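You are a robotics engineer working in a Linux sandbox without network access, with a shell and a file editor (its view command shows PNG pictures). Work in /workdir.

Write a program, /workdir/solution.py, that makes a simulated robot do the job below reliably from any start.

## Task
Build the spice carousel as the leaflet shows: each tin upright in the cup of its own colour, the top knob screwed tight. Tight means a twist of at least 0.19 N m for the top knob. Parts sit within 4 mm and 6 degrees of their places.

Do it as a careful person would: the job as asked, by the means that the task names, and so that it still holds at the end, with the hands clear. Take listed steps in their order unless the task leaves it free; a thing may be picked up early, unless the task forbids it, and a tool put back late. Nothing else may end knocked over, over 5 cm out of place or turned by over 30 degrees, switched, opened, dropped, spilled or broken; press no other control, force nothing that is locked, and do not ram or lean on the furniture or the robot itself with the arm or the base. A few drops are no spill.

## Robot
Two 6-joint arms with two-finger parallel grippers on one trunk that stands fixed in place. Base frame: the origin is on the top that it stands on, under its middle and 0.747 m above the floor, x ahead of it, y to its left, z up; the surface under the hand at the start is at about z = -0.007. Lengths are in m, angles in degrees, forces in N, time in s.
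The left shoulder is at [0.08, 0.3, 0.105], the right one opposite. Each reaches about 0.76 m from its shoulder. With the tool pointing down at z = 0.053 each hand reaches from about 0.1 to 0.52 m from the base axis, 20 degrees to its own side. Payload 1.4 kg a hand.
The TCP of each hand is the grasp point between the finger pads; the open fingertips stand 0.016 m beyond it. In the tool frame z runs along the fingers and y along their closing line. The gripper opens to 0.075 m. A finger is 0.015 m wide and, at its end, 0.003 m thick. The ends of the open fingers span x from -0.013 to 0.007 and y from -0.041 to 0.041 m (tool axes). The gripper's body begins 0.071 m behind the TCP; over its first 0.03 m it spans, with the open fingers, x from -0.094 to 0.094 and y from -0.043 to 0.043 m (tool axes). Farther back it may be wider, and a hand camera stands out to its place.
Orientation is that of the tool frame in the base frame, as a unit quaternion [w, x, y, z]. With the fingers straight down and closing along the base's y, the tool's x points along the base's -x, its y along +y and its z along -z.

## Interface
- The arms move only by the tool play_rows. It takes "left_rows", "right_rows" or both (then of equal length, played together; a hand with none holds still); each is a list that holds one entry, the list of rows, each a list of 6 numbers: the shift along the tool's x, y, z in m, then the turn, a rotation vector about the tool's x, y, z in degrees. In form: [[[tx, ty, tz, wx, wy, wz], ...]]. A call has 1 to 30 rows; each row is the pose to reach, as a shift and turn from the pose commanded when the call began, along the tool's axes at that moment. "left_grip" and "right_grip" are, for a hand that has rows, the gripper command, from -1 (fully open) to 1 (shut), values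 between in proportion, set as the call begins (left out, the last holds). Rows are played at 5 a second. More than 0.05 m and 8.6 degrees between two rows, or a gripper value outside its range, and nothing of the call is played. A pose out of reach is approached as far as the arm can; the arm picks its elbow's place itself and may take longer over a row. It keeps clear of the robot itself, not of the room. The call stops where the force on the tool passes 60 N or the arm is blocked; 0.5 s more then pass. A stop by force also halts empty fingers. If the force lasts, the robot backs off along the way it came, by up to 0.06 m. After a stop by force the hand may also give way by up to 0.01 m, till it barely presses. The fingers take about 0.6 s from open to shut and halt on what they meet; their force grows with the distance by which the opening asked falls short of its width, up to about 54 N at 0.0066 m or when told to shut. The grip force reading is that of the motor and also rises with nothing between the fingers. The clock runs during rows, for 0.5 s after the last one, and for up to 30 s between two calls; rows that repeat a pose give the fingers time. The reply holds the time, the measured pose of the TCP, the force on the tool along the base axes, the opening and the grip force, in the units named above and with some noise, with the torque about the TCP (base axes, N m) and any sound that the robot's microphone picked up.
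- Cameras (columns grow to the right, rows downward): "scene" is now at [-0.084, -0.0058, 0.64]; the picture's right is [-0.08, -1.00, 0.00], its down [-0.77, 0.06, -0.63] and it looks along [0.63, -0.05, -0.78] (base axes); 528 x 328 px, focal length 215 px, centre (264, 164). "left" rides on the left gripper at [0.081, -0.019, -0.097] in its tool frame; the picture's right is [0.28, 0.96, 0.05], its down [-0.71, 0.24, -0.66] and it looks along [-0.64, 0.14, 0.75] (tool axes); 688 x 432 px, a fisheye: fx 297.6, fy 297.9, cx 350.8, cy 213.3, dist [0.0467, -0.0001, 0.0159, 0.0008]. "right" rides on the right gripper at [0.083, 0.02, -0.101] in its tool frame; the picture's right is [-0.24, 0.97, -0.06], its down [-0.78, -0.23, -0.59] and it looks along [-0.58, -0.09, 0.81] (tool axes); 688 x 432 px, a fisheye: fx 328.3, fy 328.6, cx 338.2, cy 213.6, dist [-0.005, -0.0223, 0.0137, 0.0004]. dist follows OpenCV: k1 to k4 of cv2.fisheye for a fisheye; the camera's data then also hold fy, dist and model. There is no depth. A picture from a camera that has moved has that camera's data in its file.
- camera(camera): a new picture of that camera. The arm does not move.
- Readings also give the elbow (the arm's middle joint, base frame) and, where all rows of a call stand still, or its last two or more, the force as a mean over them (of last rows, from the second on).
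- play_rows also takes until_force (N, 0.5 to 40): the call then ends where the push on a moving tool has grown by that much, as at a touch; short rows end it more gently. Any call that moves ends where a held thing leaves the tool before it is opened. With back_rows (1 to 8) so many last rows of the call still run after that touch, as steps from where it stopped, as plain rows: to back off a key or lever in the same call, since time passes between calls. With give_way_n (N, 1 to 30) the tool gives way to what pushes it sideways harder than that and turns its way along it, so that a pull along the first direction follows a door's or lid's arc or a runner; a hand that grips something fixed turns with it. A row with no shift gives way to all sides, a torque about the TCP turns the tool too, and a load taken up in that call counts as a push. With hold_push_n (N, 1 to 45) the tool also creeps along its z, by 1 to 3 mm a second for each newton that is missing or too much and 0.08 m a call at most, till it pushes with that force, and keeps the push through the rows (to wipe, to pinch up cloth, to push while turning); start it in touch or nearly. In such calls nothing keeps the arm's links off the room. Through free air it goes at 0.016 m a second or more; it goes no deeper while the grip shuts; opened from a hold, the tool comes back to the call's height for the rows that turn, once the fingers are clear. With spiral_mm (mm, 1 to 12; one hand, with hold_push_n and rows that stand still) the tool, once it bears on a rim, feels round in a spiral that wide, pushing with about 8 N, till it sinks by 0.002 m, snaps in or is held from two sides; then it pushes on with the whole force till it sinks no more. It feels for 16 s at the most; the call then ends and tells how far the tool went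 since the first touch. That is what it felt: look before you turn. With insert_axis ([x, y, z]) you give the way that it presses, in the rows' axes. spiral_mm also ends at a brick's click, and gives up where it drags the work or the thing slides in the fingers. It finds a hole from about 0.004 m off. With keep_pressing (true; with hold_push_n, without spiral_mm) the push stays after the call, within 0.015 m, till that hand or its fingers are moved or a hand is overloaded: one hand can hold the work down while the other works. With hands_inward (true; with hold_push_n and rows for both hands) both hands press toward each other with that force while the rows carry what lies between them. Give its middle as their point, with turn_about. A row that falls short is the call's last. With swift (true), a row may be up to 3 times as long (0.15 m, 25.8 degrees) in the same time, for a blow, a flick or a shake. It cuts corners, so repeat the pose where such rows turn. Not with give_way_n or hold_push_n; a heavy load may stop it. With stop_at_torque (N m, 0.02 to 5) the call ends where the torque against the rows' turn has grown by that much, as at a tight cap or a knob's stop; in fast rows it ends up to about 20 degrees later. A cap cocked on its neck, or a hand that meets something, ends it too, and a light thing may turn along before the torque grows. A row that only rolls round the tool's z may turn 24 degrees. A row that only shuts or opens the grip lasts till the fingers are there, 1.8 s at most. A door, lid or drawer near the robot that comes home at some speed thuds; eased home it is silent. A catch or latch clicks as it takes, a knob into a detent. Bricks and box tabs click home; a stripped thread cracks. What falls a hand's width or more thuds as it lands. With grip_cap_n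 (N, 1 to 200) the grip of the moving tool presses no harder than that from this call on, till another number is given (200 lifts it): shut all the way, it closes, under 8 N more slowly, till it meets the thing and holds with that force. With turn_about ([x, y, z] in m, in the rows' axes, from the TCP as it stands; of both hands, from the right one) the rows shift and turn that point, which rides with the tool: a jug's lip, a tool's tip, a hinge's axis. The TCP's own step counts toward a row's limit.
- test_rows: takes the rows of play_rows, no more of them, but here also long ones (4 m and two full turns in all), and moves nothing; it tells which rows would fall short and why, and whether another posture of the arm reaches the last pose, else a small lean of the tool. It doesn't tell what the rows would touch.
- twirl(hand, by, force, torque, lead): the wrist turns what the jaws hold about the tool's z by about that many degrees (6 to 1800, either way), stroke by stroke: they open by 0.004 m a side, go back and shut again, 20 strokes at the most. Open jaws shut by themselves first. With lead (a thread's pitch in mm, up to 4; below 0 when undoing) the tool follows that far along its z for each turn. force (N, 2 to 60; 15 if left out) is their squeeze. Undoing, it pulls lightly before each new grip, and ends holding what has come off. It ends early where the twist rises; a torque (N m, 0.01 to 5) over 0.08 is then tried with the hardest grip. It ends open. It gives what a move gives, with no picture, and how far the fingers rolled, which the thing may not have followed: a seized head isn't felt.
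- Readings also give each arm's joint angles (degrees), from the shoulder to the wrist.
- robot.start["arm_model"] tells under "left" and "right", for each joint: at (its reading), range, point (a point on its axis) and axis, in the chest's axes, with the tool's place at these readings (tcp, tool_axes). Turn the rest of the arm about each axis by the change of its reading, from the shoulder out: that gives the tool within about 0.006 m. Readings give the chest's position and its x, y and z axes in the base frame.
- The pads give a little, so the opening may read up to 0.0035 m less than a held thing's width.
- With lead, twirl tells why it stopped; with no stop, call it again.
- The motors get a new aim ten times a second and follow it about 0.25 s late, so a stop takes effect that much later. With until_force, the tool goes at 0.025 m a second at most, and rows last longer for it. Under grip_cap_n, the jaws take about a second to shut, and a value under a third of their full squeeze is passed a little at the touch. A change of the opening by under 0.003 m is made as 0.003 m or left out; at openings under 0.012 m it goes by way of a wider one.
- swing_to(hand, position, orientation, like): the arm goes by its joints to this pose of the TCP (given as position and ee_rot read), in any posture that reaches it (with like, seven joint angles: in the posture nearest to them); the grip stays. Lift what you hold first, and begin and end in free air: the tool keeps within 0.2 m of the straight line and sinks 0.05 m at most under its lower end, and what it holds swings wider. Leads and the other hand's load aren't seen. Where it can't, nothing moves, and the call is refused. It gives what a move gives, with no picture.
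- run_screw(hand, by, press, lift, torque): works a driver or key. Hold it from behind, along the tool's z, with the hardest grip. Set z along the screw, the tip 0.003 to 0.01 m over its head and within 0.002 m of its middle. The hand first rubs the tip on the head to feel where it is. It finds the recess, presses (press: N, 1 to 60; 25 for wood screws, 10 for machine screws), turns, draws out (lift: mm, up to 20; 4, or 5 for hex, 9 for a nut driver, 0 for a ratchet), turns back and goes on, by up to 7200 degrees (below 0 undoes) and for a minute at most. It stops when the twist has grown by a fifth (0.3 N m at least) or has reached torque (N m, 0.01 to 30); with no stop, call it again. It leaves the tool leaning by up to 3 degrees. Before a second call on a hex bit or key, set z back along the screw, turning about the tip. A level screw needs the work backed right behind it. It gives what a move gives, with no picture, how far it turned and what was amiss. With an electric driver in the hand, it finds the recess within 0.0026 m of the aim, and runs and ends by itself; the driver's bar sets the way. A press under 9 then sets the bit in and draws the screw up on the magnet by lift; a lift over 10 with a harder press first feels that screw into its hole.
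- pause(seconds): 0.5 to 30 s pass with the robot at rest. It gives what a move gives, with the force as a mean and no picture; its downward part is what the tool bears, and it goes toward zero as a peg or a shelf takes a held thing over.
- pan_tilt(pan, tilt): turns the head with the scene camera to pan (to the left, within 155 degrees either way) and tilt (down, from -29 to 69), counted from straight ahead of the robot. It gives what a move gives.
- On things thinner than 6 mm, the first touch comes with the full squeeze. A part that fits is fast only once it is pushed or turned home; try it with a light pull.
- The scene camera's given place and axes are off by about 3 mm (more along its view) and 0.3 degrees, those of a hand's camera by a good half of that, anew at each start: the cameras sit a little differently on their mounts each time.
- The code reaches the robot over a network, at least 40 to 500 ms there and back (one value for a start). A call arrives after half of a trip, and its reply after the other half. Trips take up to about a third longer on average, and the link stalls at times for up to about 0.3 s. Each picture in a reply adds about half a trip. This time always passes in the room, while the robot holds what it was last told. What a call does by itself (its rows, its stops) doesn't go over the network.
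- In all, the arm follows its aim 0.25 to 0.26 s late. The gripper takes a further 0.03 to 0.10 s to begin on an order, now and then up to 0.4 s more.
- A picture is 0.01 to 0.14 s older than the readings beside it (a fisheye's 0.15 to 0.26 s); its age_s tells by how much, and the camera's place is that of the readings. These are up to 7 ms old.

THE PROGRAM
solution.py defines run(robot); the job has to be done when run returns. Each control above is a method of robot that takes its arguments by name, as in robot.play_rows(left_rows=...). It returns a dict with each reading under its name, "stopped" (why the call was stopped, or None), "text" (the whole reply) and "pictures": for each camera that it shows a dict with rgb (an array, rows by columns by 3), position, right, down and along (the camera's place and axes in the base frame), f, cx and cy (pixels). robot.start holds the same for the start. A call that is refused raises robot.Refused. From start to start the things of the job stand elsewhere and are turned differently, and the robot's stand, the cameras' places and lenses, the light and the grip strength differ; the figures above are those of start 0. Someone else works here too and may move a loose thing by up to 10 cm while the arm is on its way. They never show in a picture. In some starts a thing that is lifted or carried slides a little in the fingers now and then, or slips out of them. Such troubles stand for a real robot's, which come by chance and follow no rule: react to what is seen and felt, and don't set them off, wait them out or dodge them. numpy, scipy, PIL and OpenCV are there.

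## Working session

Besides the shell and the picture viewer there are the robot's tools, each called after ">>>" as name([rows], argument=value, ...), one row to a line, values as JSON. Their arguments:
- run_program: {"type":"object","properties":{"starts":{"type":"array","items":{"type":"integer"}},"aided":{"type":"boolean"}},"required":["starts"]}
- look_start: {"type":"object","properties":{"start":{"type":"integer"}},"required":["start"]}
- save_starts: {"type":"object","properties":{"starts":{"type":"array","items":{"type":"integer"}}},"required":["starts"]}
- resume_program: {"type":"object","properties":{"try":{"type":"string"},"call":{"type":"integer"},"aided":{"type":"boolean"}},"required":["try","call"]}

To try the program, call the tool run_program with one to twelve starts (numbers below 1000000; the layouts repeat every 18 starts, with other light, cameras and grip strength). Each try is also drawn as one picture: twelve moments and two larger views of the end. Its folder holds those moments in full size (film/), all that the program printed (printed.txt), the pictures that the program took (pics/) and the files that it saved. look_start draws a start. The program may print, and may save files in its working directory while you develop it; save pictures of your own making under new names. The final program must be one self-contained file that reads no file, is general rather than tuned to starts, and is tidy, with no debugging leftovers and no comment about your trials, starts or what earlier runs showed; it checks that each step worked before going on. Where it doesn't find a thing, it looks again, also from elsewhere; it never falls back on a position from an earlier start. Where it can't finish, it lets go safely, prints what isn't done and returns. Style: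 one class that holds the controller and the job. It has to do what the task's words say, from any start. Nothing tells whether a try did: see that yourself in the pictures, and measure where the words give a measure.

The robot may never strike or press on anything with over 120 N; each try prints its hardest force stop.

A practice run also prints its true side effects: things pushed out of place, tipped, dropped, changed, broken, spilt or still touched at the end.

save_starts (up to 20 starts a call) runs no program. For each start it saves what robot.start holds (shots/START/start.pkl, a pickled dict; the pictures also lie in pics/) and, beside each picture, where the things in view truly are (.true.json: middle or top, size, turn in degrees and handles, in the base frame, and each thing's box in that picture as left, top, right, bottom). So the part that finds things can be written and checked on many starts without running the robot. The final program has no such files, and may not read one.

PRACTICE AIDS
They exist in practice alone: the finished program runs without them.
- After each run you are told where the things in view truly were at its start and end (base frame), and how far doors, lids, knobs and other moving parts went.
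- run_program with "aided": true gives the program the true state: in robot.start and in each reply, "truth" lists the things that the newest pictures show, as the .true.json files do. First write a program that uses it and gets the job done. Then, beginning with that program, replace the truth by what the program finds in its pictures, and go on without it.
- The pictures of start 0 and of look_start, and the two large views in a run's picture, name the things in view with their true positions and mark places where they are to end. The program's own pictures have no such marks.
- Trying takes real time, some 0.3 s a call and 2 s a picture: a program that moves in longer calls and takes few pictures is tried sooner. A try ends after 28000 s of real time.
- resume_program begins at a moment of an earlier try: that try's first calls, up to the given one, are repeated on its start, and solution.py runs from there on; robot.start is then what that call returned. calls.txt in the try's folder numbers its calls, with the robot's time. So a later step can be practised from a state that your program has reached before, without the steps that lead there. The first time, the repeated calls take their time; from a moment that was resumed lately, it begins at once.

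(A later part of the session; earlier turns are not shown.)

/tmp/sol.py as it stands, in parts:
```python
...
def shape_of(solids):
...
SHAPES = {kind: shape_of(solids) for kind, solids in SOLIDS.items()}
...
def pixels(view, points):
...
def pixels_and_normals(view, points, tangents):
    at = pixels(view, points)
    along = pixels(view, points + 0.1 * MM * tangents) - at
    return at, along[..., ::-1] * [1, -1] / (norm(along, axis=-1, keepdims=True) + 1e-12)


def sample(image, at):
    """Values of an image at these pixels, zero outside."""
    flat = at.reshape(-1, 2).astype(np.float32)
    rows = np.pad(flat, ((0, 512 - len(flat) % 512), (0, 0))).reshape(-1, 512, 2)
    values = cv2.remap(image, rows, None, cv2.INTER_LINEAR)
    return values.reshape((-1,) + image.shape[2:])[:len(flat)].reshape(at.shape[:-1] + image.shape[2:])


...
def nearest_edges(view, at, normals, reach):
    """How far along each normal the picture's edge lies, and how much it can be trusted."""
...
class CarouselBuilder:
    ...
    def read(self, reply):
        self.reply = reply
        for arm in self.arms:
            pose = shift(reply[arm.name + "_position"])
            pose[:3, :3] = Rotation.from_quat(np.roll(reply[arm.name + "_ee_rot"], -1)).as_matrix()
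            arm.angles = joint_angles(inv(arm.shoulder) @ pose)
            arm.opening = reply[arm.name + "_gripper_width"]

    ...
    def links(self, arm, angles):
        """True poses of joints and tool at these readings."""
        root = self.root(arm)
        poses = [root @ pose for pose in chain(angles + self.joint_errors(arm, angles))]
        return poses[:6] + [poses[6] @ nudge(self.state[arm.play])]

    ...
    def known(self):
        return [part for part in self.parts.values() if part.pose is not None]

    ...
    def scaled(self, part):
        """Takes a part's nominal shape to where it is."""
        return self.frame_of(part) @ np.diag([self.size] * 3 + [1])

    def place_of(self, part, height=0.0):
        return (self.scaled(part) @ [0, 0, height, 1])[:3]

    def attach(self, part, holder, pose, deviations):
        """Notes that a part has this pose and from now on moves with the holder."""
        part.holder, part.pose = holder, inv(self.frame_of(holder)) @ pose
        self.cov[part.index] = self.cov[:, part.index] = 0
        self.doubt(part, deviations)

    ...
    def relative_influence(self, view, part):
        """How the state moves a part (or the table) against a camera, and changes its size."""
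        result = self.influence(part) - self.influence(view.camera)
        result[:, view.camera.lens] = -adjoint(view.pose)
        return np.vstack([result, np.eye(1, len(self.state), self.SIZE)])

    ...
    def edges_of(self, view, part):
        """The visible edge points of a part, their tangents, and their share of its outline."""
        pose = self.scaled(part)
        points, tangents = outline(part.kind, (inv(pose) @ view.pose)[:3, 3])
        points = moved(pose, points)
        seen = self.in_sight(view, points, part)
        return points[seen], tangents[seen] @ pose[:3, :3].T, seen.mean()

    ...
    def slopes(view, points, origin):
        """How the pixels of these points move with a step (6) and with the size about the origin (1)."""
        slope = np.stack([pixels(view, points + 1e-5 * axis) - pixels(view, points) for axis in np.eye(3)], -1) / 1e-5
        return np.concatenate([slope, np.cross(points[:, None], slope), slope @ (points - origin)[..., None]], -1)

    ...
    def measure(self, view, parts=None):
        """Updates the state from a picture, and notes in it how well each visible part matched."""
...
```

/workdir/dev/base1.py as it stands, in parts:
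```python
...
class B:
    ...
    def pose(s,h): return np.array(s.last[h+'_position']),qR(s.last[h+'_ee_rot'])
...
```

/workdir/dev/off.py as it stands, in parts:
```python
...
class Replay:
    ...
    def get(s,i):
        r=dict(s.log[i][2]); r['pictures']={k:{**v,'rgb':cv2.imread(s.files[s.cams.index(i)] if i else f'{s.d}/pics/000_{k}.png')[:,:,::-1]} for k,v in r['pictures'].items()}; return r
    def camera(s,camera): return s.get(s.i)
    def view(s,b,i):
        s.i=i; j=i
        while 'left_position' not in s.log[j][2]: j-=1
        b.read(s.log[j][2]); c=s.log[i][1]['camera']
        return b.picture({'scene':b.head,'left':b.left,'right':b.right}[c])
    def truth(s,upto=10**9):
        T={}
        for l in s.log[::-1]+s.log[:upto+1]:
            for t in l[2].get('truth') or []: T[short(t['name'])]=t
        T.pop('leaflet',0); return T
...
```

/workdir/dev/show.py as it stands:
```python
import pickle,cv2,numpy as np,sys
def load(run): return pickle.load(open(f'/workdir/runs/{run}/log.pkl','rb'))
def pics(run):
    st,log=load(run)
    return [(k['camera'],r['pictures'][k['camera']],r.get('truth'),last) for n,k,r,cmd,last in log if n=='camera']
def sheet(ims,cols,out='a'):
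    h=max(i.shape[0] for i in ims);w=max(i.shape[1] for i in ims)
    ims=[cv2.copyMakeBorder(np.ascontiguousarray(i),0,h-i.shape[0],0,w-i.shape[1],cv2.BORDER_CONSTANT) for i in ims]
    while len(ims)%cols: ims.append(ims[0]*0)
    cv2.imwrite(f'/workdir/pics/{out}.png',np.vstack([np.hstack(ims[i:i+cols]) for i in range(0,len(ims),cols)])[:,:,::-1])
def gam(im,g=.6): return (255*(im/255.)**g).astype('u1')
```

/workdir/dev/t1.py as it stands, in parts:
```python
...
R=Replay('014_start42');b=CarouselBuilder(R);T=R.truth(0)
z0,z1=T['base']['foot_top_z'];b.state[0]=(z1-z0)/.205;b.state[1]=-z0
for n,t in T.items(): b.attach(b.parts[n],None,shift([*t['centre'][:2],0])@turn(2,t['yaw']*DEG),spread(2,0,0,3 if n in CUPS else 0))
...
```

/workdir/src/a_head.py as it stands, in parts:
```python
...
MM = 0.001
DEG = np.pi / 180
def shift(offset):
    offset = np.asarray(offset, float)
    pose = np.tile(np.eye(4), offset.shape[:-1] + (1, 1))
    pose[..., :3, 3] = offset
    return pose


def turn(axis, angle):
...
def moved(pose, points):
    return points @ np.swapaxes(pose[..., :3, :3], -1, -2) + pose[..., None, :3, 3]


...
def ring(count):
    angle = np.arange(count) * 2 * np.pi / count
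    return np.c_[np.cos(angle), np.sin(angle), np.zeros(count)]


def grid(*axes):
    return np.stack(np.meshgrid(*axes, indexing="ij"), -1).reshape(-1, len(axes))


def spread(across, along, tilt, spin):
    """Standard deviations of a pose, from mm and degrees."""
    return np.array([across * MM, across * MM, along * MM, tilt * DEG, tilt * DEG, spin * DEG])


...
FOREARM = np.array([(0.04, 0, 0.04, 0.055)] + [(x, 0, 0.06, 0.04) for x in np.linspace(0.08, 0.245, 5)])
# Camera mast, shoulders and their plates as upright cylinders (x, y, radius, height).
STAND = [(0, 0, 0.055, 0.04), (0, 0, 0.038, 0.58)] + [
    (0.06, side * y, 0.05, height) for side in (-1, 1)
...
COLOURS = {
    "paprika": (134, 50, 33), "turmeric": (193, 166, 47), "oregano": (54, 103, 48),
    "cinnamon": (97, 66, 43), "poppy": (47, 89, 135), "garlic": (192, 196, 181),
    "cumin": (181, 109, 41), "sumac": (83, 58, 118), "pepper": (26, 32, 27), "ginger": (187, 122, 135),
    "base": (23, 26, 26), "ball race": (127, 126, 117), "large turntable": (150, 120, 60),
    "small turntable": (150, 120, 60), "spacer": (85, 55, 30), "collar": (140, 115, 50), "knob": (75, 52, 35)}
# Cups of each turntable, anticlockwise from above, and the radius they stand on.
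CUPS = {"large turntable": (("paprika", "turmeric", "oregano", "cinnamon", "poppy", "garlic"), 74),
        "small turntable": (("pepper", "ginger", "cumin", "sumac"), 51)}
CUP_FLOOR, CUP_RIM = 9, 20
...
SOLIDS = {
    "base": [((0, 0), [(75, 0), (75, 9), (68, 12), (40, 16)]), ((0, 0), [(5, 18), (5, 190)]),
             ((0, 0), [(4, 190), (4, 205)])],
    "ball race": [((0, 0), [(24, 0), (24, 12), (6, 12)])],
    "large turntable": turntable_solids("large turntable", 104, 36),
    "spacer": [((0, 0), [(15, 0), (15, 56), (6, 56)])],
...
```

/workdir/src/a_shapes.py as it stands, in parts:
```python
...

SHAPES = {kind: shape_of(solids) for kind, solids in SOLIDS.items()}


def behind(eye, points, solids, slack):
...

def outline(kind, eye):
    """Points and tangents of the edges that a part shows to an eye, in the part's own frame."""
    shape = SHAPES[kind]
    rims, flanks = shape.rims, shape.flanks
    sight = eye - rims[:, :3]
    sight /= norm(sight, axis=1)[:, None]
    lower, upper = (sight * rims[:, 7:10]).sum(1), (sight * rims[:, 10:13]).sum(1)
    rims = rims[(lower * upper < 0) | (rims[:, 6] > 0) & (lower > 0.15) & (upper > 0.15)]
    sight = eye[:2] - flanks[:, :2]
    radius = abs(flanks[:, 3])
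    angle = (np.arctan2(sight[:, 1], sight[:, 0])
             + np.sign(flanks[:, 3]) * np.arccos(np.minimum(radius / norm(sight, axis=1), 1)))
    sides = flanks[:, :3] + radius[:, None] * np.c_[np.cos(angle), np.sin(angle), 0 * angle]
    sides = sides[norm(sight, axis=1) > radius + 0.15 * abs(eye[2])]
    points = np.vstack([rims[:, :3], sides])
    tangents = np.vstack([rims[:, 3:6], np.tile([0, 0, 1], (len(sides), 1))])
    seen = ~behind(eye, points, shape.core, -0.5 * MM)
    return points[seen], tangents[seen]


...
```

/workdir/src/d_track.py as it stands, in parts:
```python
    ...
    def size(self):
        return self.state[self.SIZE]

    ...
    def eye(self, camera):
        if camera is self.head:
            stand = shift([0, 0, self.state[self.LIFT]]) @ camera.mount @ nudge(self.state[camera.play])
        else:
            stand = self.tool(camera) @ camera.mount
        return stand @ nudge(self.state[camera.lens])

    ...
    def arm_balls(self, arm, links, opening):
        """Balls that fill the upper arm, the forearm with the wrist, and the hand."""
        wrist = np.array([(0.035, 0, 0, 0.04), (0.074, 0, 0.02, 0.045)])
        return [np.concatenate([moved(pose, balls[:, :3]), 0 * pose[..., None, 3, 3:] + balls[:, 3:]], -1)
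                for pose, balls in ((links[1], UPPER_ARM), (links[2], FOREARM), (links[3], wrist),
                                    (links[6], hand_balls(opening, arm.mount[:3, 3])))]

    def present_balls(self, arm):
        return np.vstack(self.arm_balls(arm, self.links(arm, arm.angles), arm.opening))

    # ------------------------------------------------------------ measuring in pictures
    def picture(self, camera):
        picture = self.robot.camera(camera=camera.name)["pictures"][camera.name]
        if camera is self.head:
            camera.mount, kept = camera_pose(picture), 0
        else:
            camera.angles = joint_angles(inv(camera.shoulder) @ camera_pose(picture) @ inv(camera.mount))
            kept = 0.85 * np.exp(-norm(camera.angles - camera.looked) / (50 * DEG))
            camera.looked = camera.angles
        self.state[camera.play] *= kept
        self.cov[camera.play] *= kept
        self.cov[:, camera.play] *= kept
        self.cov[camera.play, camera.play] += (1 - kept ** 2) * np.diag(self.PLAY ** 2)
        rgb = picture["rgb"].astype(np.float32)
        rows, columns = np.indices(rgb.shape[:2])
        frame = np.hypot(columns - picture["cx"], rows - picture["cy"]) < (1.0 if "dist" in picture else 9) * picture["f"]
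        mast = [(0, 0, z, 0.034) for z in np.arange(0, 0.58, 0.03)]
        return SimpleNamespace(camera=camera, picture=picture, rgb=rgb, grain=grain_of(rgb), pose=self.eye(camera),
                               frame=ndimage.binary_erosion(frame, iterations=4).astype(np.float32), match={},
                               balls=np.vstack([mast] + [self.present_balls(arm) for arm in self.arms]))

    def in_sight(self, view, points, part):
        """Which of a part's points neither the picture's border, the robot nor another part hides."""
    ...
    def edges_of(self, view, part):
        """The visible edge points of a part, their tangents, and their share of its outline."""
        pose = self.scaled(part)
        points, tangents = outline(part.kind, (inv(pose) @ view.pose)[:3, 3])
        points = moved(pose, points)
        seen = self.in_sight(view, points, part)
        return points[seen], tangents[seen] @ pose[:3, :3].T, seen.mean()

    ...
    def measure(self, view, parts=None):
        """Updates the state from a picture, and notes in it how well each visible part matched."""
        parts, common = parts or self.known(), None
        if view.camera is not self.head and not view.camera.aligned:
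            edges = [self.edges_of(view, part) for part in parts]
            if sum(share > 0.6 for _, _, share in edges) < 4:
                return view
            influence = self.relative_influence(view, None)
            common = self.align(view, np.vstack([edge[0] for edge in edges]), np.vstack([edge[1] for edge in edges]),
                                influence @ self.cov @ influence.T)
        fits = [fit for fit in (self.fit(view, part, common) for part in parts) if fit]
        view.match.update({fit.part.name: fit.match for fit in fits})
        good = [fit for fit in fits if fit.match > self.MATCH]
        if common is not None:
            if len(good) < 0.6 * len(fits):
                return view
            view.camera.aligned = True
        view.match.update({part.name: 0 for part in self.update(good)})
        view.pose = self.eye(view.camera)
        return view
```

View /workdir/pics/a.png

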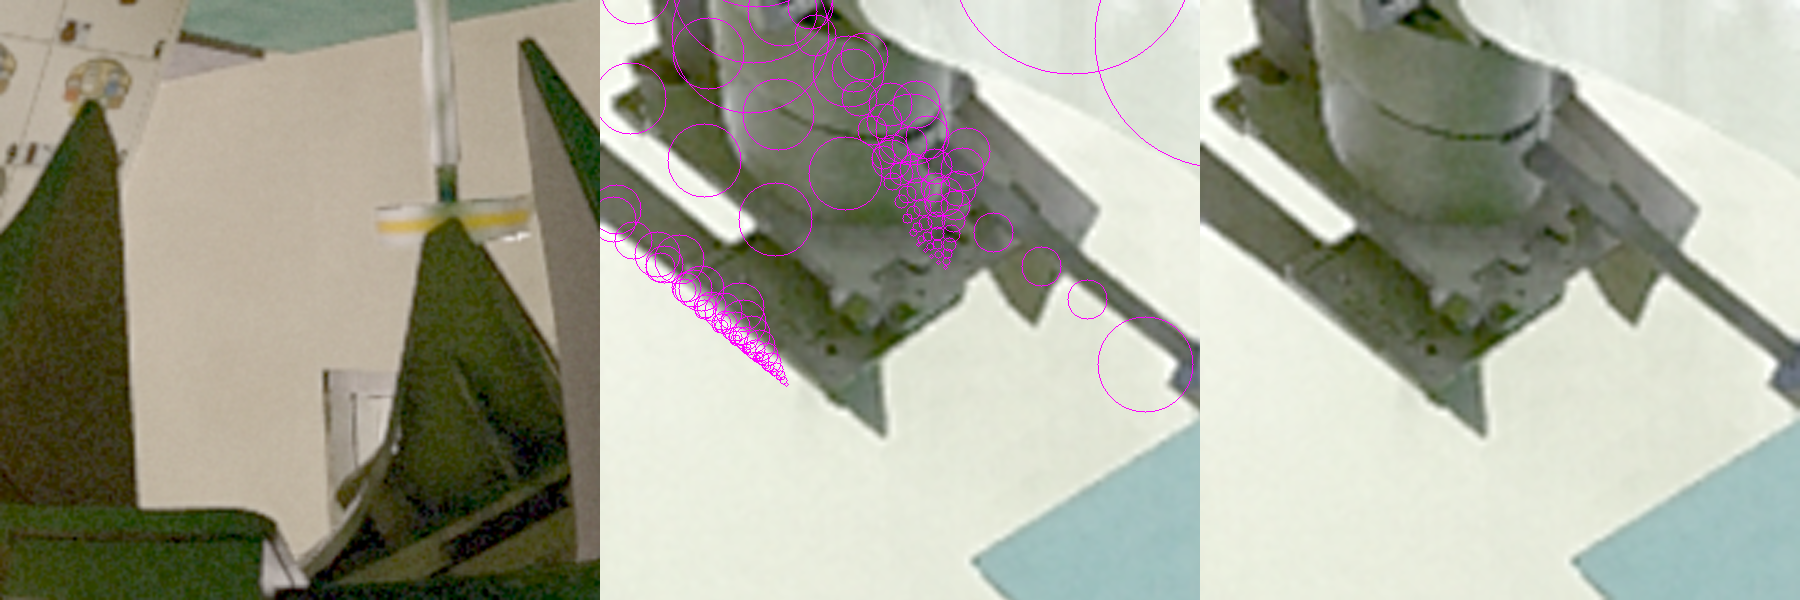

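```bash
cd /workdir/src && python - <<'E'
import re
s=open('a_head.py').read()
s=s.replace("""STAND = [(0, 0, 0.055, 0.04), (0, 0, 0.038, 0.58)] + [""","""STAND = [(0, 0, 0.055, 0.1)] + [""").replace("# Camera mast, shoulders","MAST = np.array([(-0.27 * z, 0, z, 0.04) for z in np.arange(0, 0.6, 0.04)])\n# Foot of the mast, shoulders")
s=s.replace('("pepper", "ginger", "cumin", "sumac"), 51','("pepper", "ginger", "cumin", "sumac"), 50')
open('a_head.py','w').write(s)
s=open('d_track.py').read()
s=s.replace("        mast = [(0, 0, z, 0.034) for z in np.arange(0, 0.58, 0.03)]\n","")
s=s.replace("""match={},
                               balls=np.vstack([mast] + [self.present_balls(arm) for arm in self.arms]))""","""match={},
                               balls=self.robot_balls())""")
s=s.replace("""    def present_balls(self, arm):
        return np.vstack(self.arm_balls(arm, self.links(arm, arm.angles), arm.opening))
""","""    def robot_balls(self, without=None):
        return np.vstack([MAST] + [balls for arm in self.arms if arm is not without
                                   for balls in self.arm_balls(arm, self.links(arm, arm.angles), arm.opening)])
""")
s=s.replace("        view.pose = self.eye(view.camera)\n","        view.pose, view.balls = self.eye(view.camera), self.robot_balls()\n")
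open('d_track.py','w').write(s)
E
cd ../dev; cat > t3.py <<'E'
from off import *
# cup colours round each turntable, from truth yaw
rows=[]
for run in sorted(glob.glob('../runs/014_*')):
    R=Replay(run.split('/')[-1]);b=CarouselBuilder(R);T=R.truth(0);v=R.view(b,R.cams[2])
    for n in CUPS:
        t=T[n];g=grid(np.linspace(.12,-.12,110),np.linspace(-.12,.12,110))
        P=moved(shift([*t['centre'][:2],.016])@turn(2,t['yaw']*DEG),np.c_[g[:,::-1],0*g[:,0]])
        rows.append(gam(sample(v.rgb,pixels(v,P)).reshape(110,110,3),.7))
sheet(rows[::2]+rows[1::2],12)
E
python t3.py
```

```text
(no output)
```

View /workdir/pics/a.png

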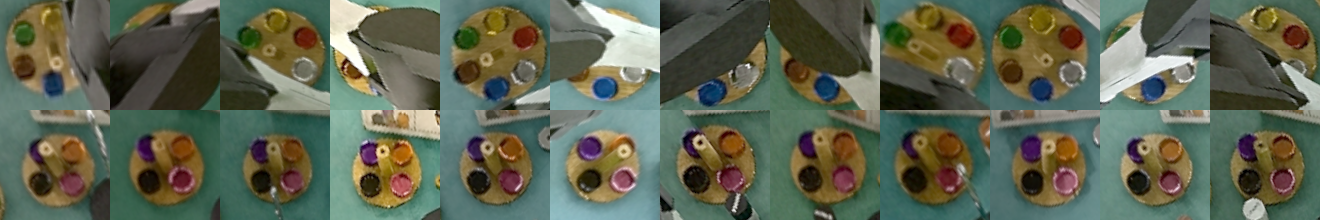

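```bash
cd /workdir/dev; sed -i 's/("pepper", "ginger", "cumin", "sumac"), 50/("cumin", "sumac", "pepper", "ginger"), 50/' ../src/a_head.py; cat > dims.py <<'E'
from off import *
import collections
def keys_for(kind):
    K=[]
    for i,(ax,pr) in enumerate(S.SOLIDS[kind]):
        i=min(i,2)
        for j in range(len(pr)): K+=[(i,j,'r'),(i,j,'z')]
        if norm(ax)>0: K.append((i,0,'R'))
    return sorted(set(K))
def accumulate(b,v,N,mind=0,maxd=.5):
    for p in b.known():
        if v.match.get(p.name,0)<.3 or not mind<norm(v.pose[:3,3]-b.place_of(p))<maxd: continue
        P,T,_=b.edges_of(v,p);M=b.scaled(p);L=moved(inv(M),P)*1000;K=keys_for(p.kind)
        if len(P)<10: continue
        at,n=pixels_and_normals(v,P,T);off,tr=nearest_edges(v,at,n,3)
        sl=(n[...,None]*b.slopes(v,P,M[:3,3])).sum(1);g=sl[:,:3]@M[:3,:3]/1000
        J=np.zeros((len(P),len(K)));D=[];I=[]
        for i,(ax,pr) in enumerate(S.SOLIDS[p.kind]):
            r=norm(L[:,:2]-ax,axis=1)
            for j,(a,z) in enumerate(pr):
                D.append(np.hypot(r-a,L[:,2]-z));I.append((i,j,0))
                if j and pr[j-1][0]==a: D.append(abs(r-a)+.01+10*((L[:,2]>z)|(L[:,2]<pr[j-1][1])));I.append((i,j,1))
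        for k,m in enumerate(np.argmin(D,0)):
            i,j,fl=I[m];ax,pr=S.SOLIDS[p.kind][i];o=L[k,:2]-ax;o/=norm(o);i=min(i,2)
            j0=j
            while j0 and pr[j0-1][0]==pr[j][0]: j0-=1
            J[k,K.index((i,j0,'r'))]=g[k,:2]@o
            if not fl: J[k,K.index((i,j,'z'))]=g[k,2]
            if norm(ax)>0: J[k,K.index((i,0,'R'))]=g[k,:2]@ax/norm(ax)
        w=np.sqrt(tr*min(np.median(norm(np.diff(at,axis=0),axis=1))/5,1))/(1+(off/1.5)**2)/.5
        inf=b.relative_influence(v,p)[:6];C=9*inf@b.cov@inf.T;A=sl[:,:6]*w[:,None];J=np.c_[J,off]*w[:,None]
        N[p.kind]=N.get(p.kind,0)+J.T@J-J.T@A@np.linalg.solve(C@A.T@A+np.eye(6),C)@A.T@J
def solve(N):
    for kind,H in N.items():
        K=keys_for(kind);so=S.SOLIDS[kind]
        pri=np.array([1e6 if c=='z' and so[i][1][j][1] in(0,205,55) else 1 for i,j,c in K])
        d=dict(zip(K,np.linalg.solve(H[:-1,:-1]+np.diag(pri),H[:-1,-1])));new=[]
        for i,(ax,pr) in enumerate(so):
            i=min(i,2);q=[]
            for j,(a,z) in enumerate(pr): q.append((q[-1][0] if j and pr[j-1][0]==a else round(float(a+d[i,j,'r']),2),round(float(z+d[i,j,'z']),2) if z not in (0,205,55) else z))
            new.append((np.array(ax)*(1+d[i,0,'R']/norm(ax)) if norm(ax) else ax,q))
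        S.SOLIDS[kind]=new;S.SHAPES[kind]=shape_of(new)
def show_dims():
    for kind,new in S.SOLIDS.items(): print(kind,[(round(float(norm(a)),2),q) for a,q in new[:3]])
if __name__=='__main__':
  for it in range(3):
    N={};out=[]
    for run in sorted(glob.glob('../runs/014_*')):
        if '43' in run: continue
        R=Replay(run.split('/')[-1]);b=CarouselBuilder(R);T=R.truth(0)
        z0,z1=T['base']['foot_top_z'];s0=T['large turntable']['size'][0]/.208;b.state[0]=s0;b.state[1]=-z0;b.cov[0,0]=.002**2
        for n,t in T.items(): b.attach(b.parts[n],None,shift([*t['centre'][:2],0])@turn(2,(t['yaw']+(30 if 'large' in n else 45))*DEG),spread(.5,0,0,1 if n in CUPS else 0))
        for i in R.cams:
            v=R.view(b,i);b.measure(v);accumulate(b,v,N)
        out.append(round(b.size/s0,4))
    solve(N);print(np.array(out))
  show_dims()
E
time python dims.py
```

```text
[0.998 0.999 0.999 1.    0.997 0.998 1.001 1.    1.    1.    0.999]
[0.997 0.997 0.997 0.999 0.996 0.995 0.997 0.999 1.    0.997 0.998]
[0.996 0.996 0.996 0.998 0.996 0.994 0.996 0.998 0.999 0.996 0.996]
base [(0.0, [(75.06, 0), (75.06, 11.72), (68.0, 12.0), (40.0, 16.0)]), (0.0, [(4.9, 16.3), (4.9, 192.29)]), (0.0, [(3.73, 192.04), (3.73, 205)])]
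ball race [(0.0, [(24.16, 0), (24.16, 10.31), (4.79, 10.5)])]
large turntable [(0.0, [(103.82, 0), (103.82, 7.34)]), (0.0, [(13.79, 7.1), (13.79, 36.77), (4.92, 36.99)]), (74.47, [(25.38, 8.05), (25.38, 17.98)])]
spacer [(0.0, [(14.69, 0), (14.69, 55.37), (4.99, 55.49)])]
small turntable [(0.0, [(80.55, 0), (80.55, 4.71)]), (0.0, [(14.32, 6.24), (14.32, 55.73), (4.75, 55.9)]), (51.25, [(25.85, 6.34), (25.85, 16.49)])]
collar [(0.0, [(12.06, 0), (12.06, 10.78), (4.85, 11.51)])]
knob [(0.0, [(11.71, 0), (11.71, 11.34)]), (0.0, [(11.97, 13.04), (17.5, 17.12), (17.5, 28.65), (15.23, 31.46), (9.0, 34.0)])]
tin [(0.0, [(21.71, 0), (21.71, 33.97), (21.71, 55)])]
real	1m1.878s
user	1m28.439s
sys	0m1.001s
```

```bash
cd /workdir/src && python - <<'E'
s=open('a_head.py').read()
i=s.index('# Cups of each turntable')
s=s[:i]+'''# Each turntable's cups, anticlockwise from above; the radius they stand on; the thickness of its disc.
CUPS = {"large turntable": (("paprika", "turmeric", "oregano", "cinnamon", "poppy", "garlic"), 74.5, 8),
        "small turntable": (("cumin", "sumac", "pepper", "ginger"), 51, 6)}
CUP_HEIGHT = 10
TINS = CUPS["large turntable"][0] + CUPS["small turntable"][0]


def cup_places(turntable):
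    names, radius, disc = CUPS[turntable]
    return dict(zip(names, ring(len(names)) * radius + [0, 0, disc]))


def turntable_solids(name, radius, height):
    disc = CUPS[name][2]
    return [((0, 0), [(radius, 0), (radius, disc)]), ((0, 0), [(14, disc), (14, height), (5.3, height)])] + [
        (place[:2], [(25.6, disc), (25.6, disc + CUP_HEIGHT)]) for place in cup_places(name).values()]


# Each kind of part as turned solids: (axis, profile of (radius, height)), in mm at the nominal size.
SOLIDS = {
    "base": [((0, 0), [(75, 0), (75, 11.5), (68, 13), (30, 17)]), ((0, 0), [(5, 18), (5, 191)]),
             ((0, 0), [(3.8, 191), (3.8, 205)])],
    "ball race": [((0, 0), [(24, 0), (24, 12), (5.3, 12)])],
    "large turntable": turntable_solids("large turntable", 104, 36),
    "spacer": [((0, 0), [(15, 0), (15, 56), (5.3, 56)])],
    "small turntable": turntable_solids("small turntable", 80, 56),
    "collar": [((0, 0), [(12, 0), (12, 12), (5.3, 12)])],
    "knob": [((0, 0), [(12, 0), (12, 11.5)]), ((0, 0), [(12, 13), (17.6, 17), (17.6, 29), (15, 32), (9, 34)])],
    "tin": [((0, 0), [(21.7, 0), (21.7, 34.3), (21.7, 55)])]}
'''
open('a_head.py','w').write(s)
s=open('a_shapes.py').read()
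s=s.replace("SHAPES = {kind: shape_of(solids) for kind, solids in SOLIDS.items()}\n","SHAPES = {kind: shape_of(solids) for kind, solids in SOLIDS.items()}\nROUND_SHAPES = {kind: shape_of(solids[:2]) for kind, solids in SOLIDS.items()}\n")
s=s.replace("def outline(kind, eye):","def outline(shape, eye):").replace("    shape = SHAPES[kind]\n    rims, flanks = shape","    rims, flanks = shape")
open('a_shapes.py','w').write(s)
s=open('d_track.py').read()
s=s.replace("outline(part.kind,","outline(SHAPES[part.kind],")
open('d_track.py','w').write(s)
E
cd ../dev; cat > t4.py <<'E'
from off import *
D=[]
PAINT={'tin':(21.7,35,55),'ball race':(24,0,12),'spacer':(15,10,56),'collar':(12,0,12),'knob':(17.6,17,32),'base':(75,0,12)}
def patch(M,eye,r,z0,z1):
    e=(inv(M)@np.r_[eye,1])[:3];a=np.arctan2(e[1],e[0])+np.linspace(-.8,.8,12)
    top=ring(12)*r*.68+[0,0,z1];side=np.c_[r*np.cos(a),r*np.sin(a),np.full(12,(z0+z1)/2)]
    return moved(M,np.vstack([top,side])*MM),np.arctan2(e[2],np.hypot(*e[:2]))
for run in sorted(glob.glob('../runs/014_*')):
    R=Replay(run.split('/')[-1]);b=CarouselBuilder(R);T=R.truth(0)
    z0,z1=T['base']['foot_top_z'];s0=T['large turntable']['size'][0]/.208;b.state[0]=s0;b.state[1]=-z0;b.cov[0,0]=.002**2
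    for n,t in T.items(): b.attach(b.parts[n],None,shift([*t['centre'][:2],0])@turn(2,(t['yaw']+(30 if 'large' in n else 45))*DEG),spread(.5,0,0,1 if n in CUPS else 0))
    for i in R.cams:
        v=R.view(b,i);b.measure(v)
        for p in b.known():
            if v.match.get(p.name,0)<.45: continue
            tb=np.median(sample(v.rgb,pixels(v,b.place_of(p)+ring(40)*(SHAPES[p.kind].radius+.02))),0)
            if p.name in CUPS:
                L=[('cup '+n,b.scaled(p)@shift(c*MM),(25.6,0,10)) for n,c in cup_places(p.name).items()]+[(p.name,b.scaled(p),(50 if 'large' in p.name else 100,8,8))]
            else: L=[(p.name,b.scaled(p),PAINT[p.kind])]
            for n,M,pa in L:
                P,el=patch(M,v.pose[:3,3],*pa);ok=b.in_sight(v,P,p)
                if ok.mean()>.8: D.append((run[-2:],i,v.camera.name,n,el,sample(v.rgb,pixels(v,P)),tb))
pickle.dump(D,open('cols.pkl','wb'))
E
python t4.py; cat > t5.py <<'E'
from off import *
D=pickle.load(open('cols.pkl','rb'))
def ch(c): c=c+6;c=c/c.sum(-1,keepdims=True);return np.stack([c[...,0]-c[...,1],(c[...,0]+c[...,1]-2*c[...,2])/1.732],-1)
ims=[]
for sel,part in ((lambda d:d[2]=='scene' and 'cup' not in d[3],slice(0,12)),(lambda d:d[2]=='scene' and 'cup' not in d[3],slice(12,24)),(lambda d:'cup' in d[3],slice(0,12)),(lambda d:d[2]!='scene' and 'cup' not in d[3],slice(0,12)),(lambda d:d[2]!='scene' and 'cup' not in d[3],slice(12,24)),(lambda d:d[2]=='scene',None)):
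    im=np.full((440,560,3),110,'u1');cv2.drawMarker(im,(230,260),(255,255,255))
    for d in filter(sel,D):
        c=ch(np.median(d[5][part],0) if part else d[6]);n=d[3].replace('cup ','');col=gam(np.array(COLOURS[n]),.7).tolist()
        pt=(int(230+c[0]*450),int(260-c[1]*400))
        cv2.circle(im,pt,2,col,-1) if n in TINS else cv2.drawMarker(im,pt,col,cv2.MARKER_TILTED_CROSS,6)
    ims.append(im)
sheet(ims,3)
for n in COLOURS:
    X=np.array([[*ch(np.median(d[5][:12],0)),np.log(np.median(d[5][:12],0).mean()+6),np.log((np.median(d[5][:12],0).mean()+6)/(d[6].mean()+6))] for d in D if d[3]==n and d[2]=='scene'])
    print(n,len(X),np.median(X,0),X.std(0))
E
python t5.py
```

```text
paprika 34 [0.375 0.269 4.566 0.11 ] [0.062 0.061 0.178 0.092]
turmeric 29 [0.062 0.345 5.009 0.466] [0.037 0.085 0.195 0.11 ]
oregano 36 [-0.221  0.169  4.346 -0.013] [0.036 0.05  0.279 0.116]
cinnamon 33 [ 0.157  0.226  4.294 -0.07 ] [0.036 0.07  0.284 0.15 ]
poppy 33 [-0.119 -0.287  4.541  0.16 ] [0.021 0.036 0.243 0.089]
garlic 32 [0.003 0.017 5.41  0.797] [0.012 0.013 0.14  0.185]
cumin 36 [0.234 0.351 4.806 0.376] [0.048 0.066 0.202 0.141]
sumac 30 [ 0.141 -0.19   4.556  0.087] [0.039 0.044 0.275 0.119]
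pepper 35 [ 0.01   0.05   3.552 -0.796] [0.028 0.042 0.39  0.214]
ginger 36 [0.142 0.038 5.109 0.606] [0.024 0.017 0.157 0.149]
base 36 [-0.003  0.029  3.357 -0.835] [0.024 0.046 0.413 0.161]
ball race 28 [0.005 0.037 4.83  0.461] [0.013 0.021 0.287 0.164]
large turntable 12 [0.103 0.329 4.163 0.055] [0.005 0.024 0.079 0.253]
small turntable 32 [0.13  0.287 4.208 0.017] [0.025 0.057 0.224 0.129]
spacer 36 [ 0.086  0.144  4.324 -0.115] [0.022 0.037 0.269 0.12 ]
collar 27 [0.065 0.238 4.817 0.276] [0.021 0.036 0.243 0.227]
knob 9 [ 0.118  0.214  3.983 -0.33 ] [0.021 0.048 0.109 0.094]
```

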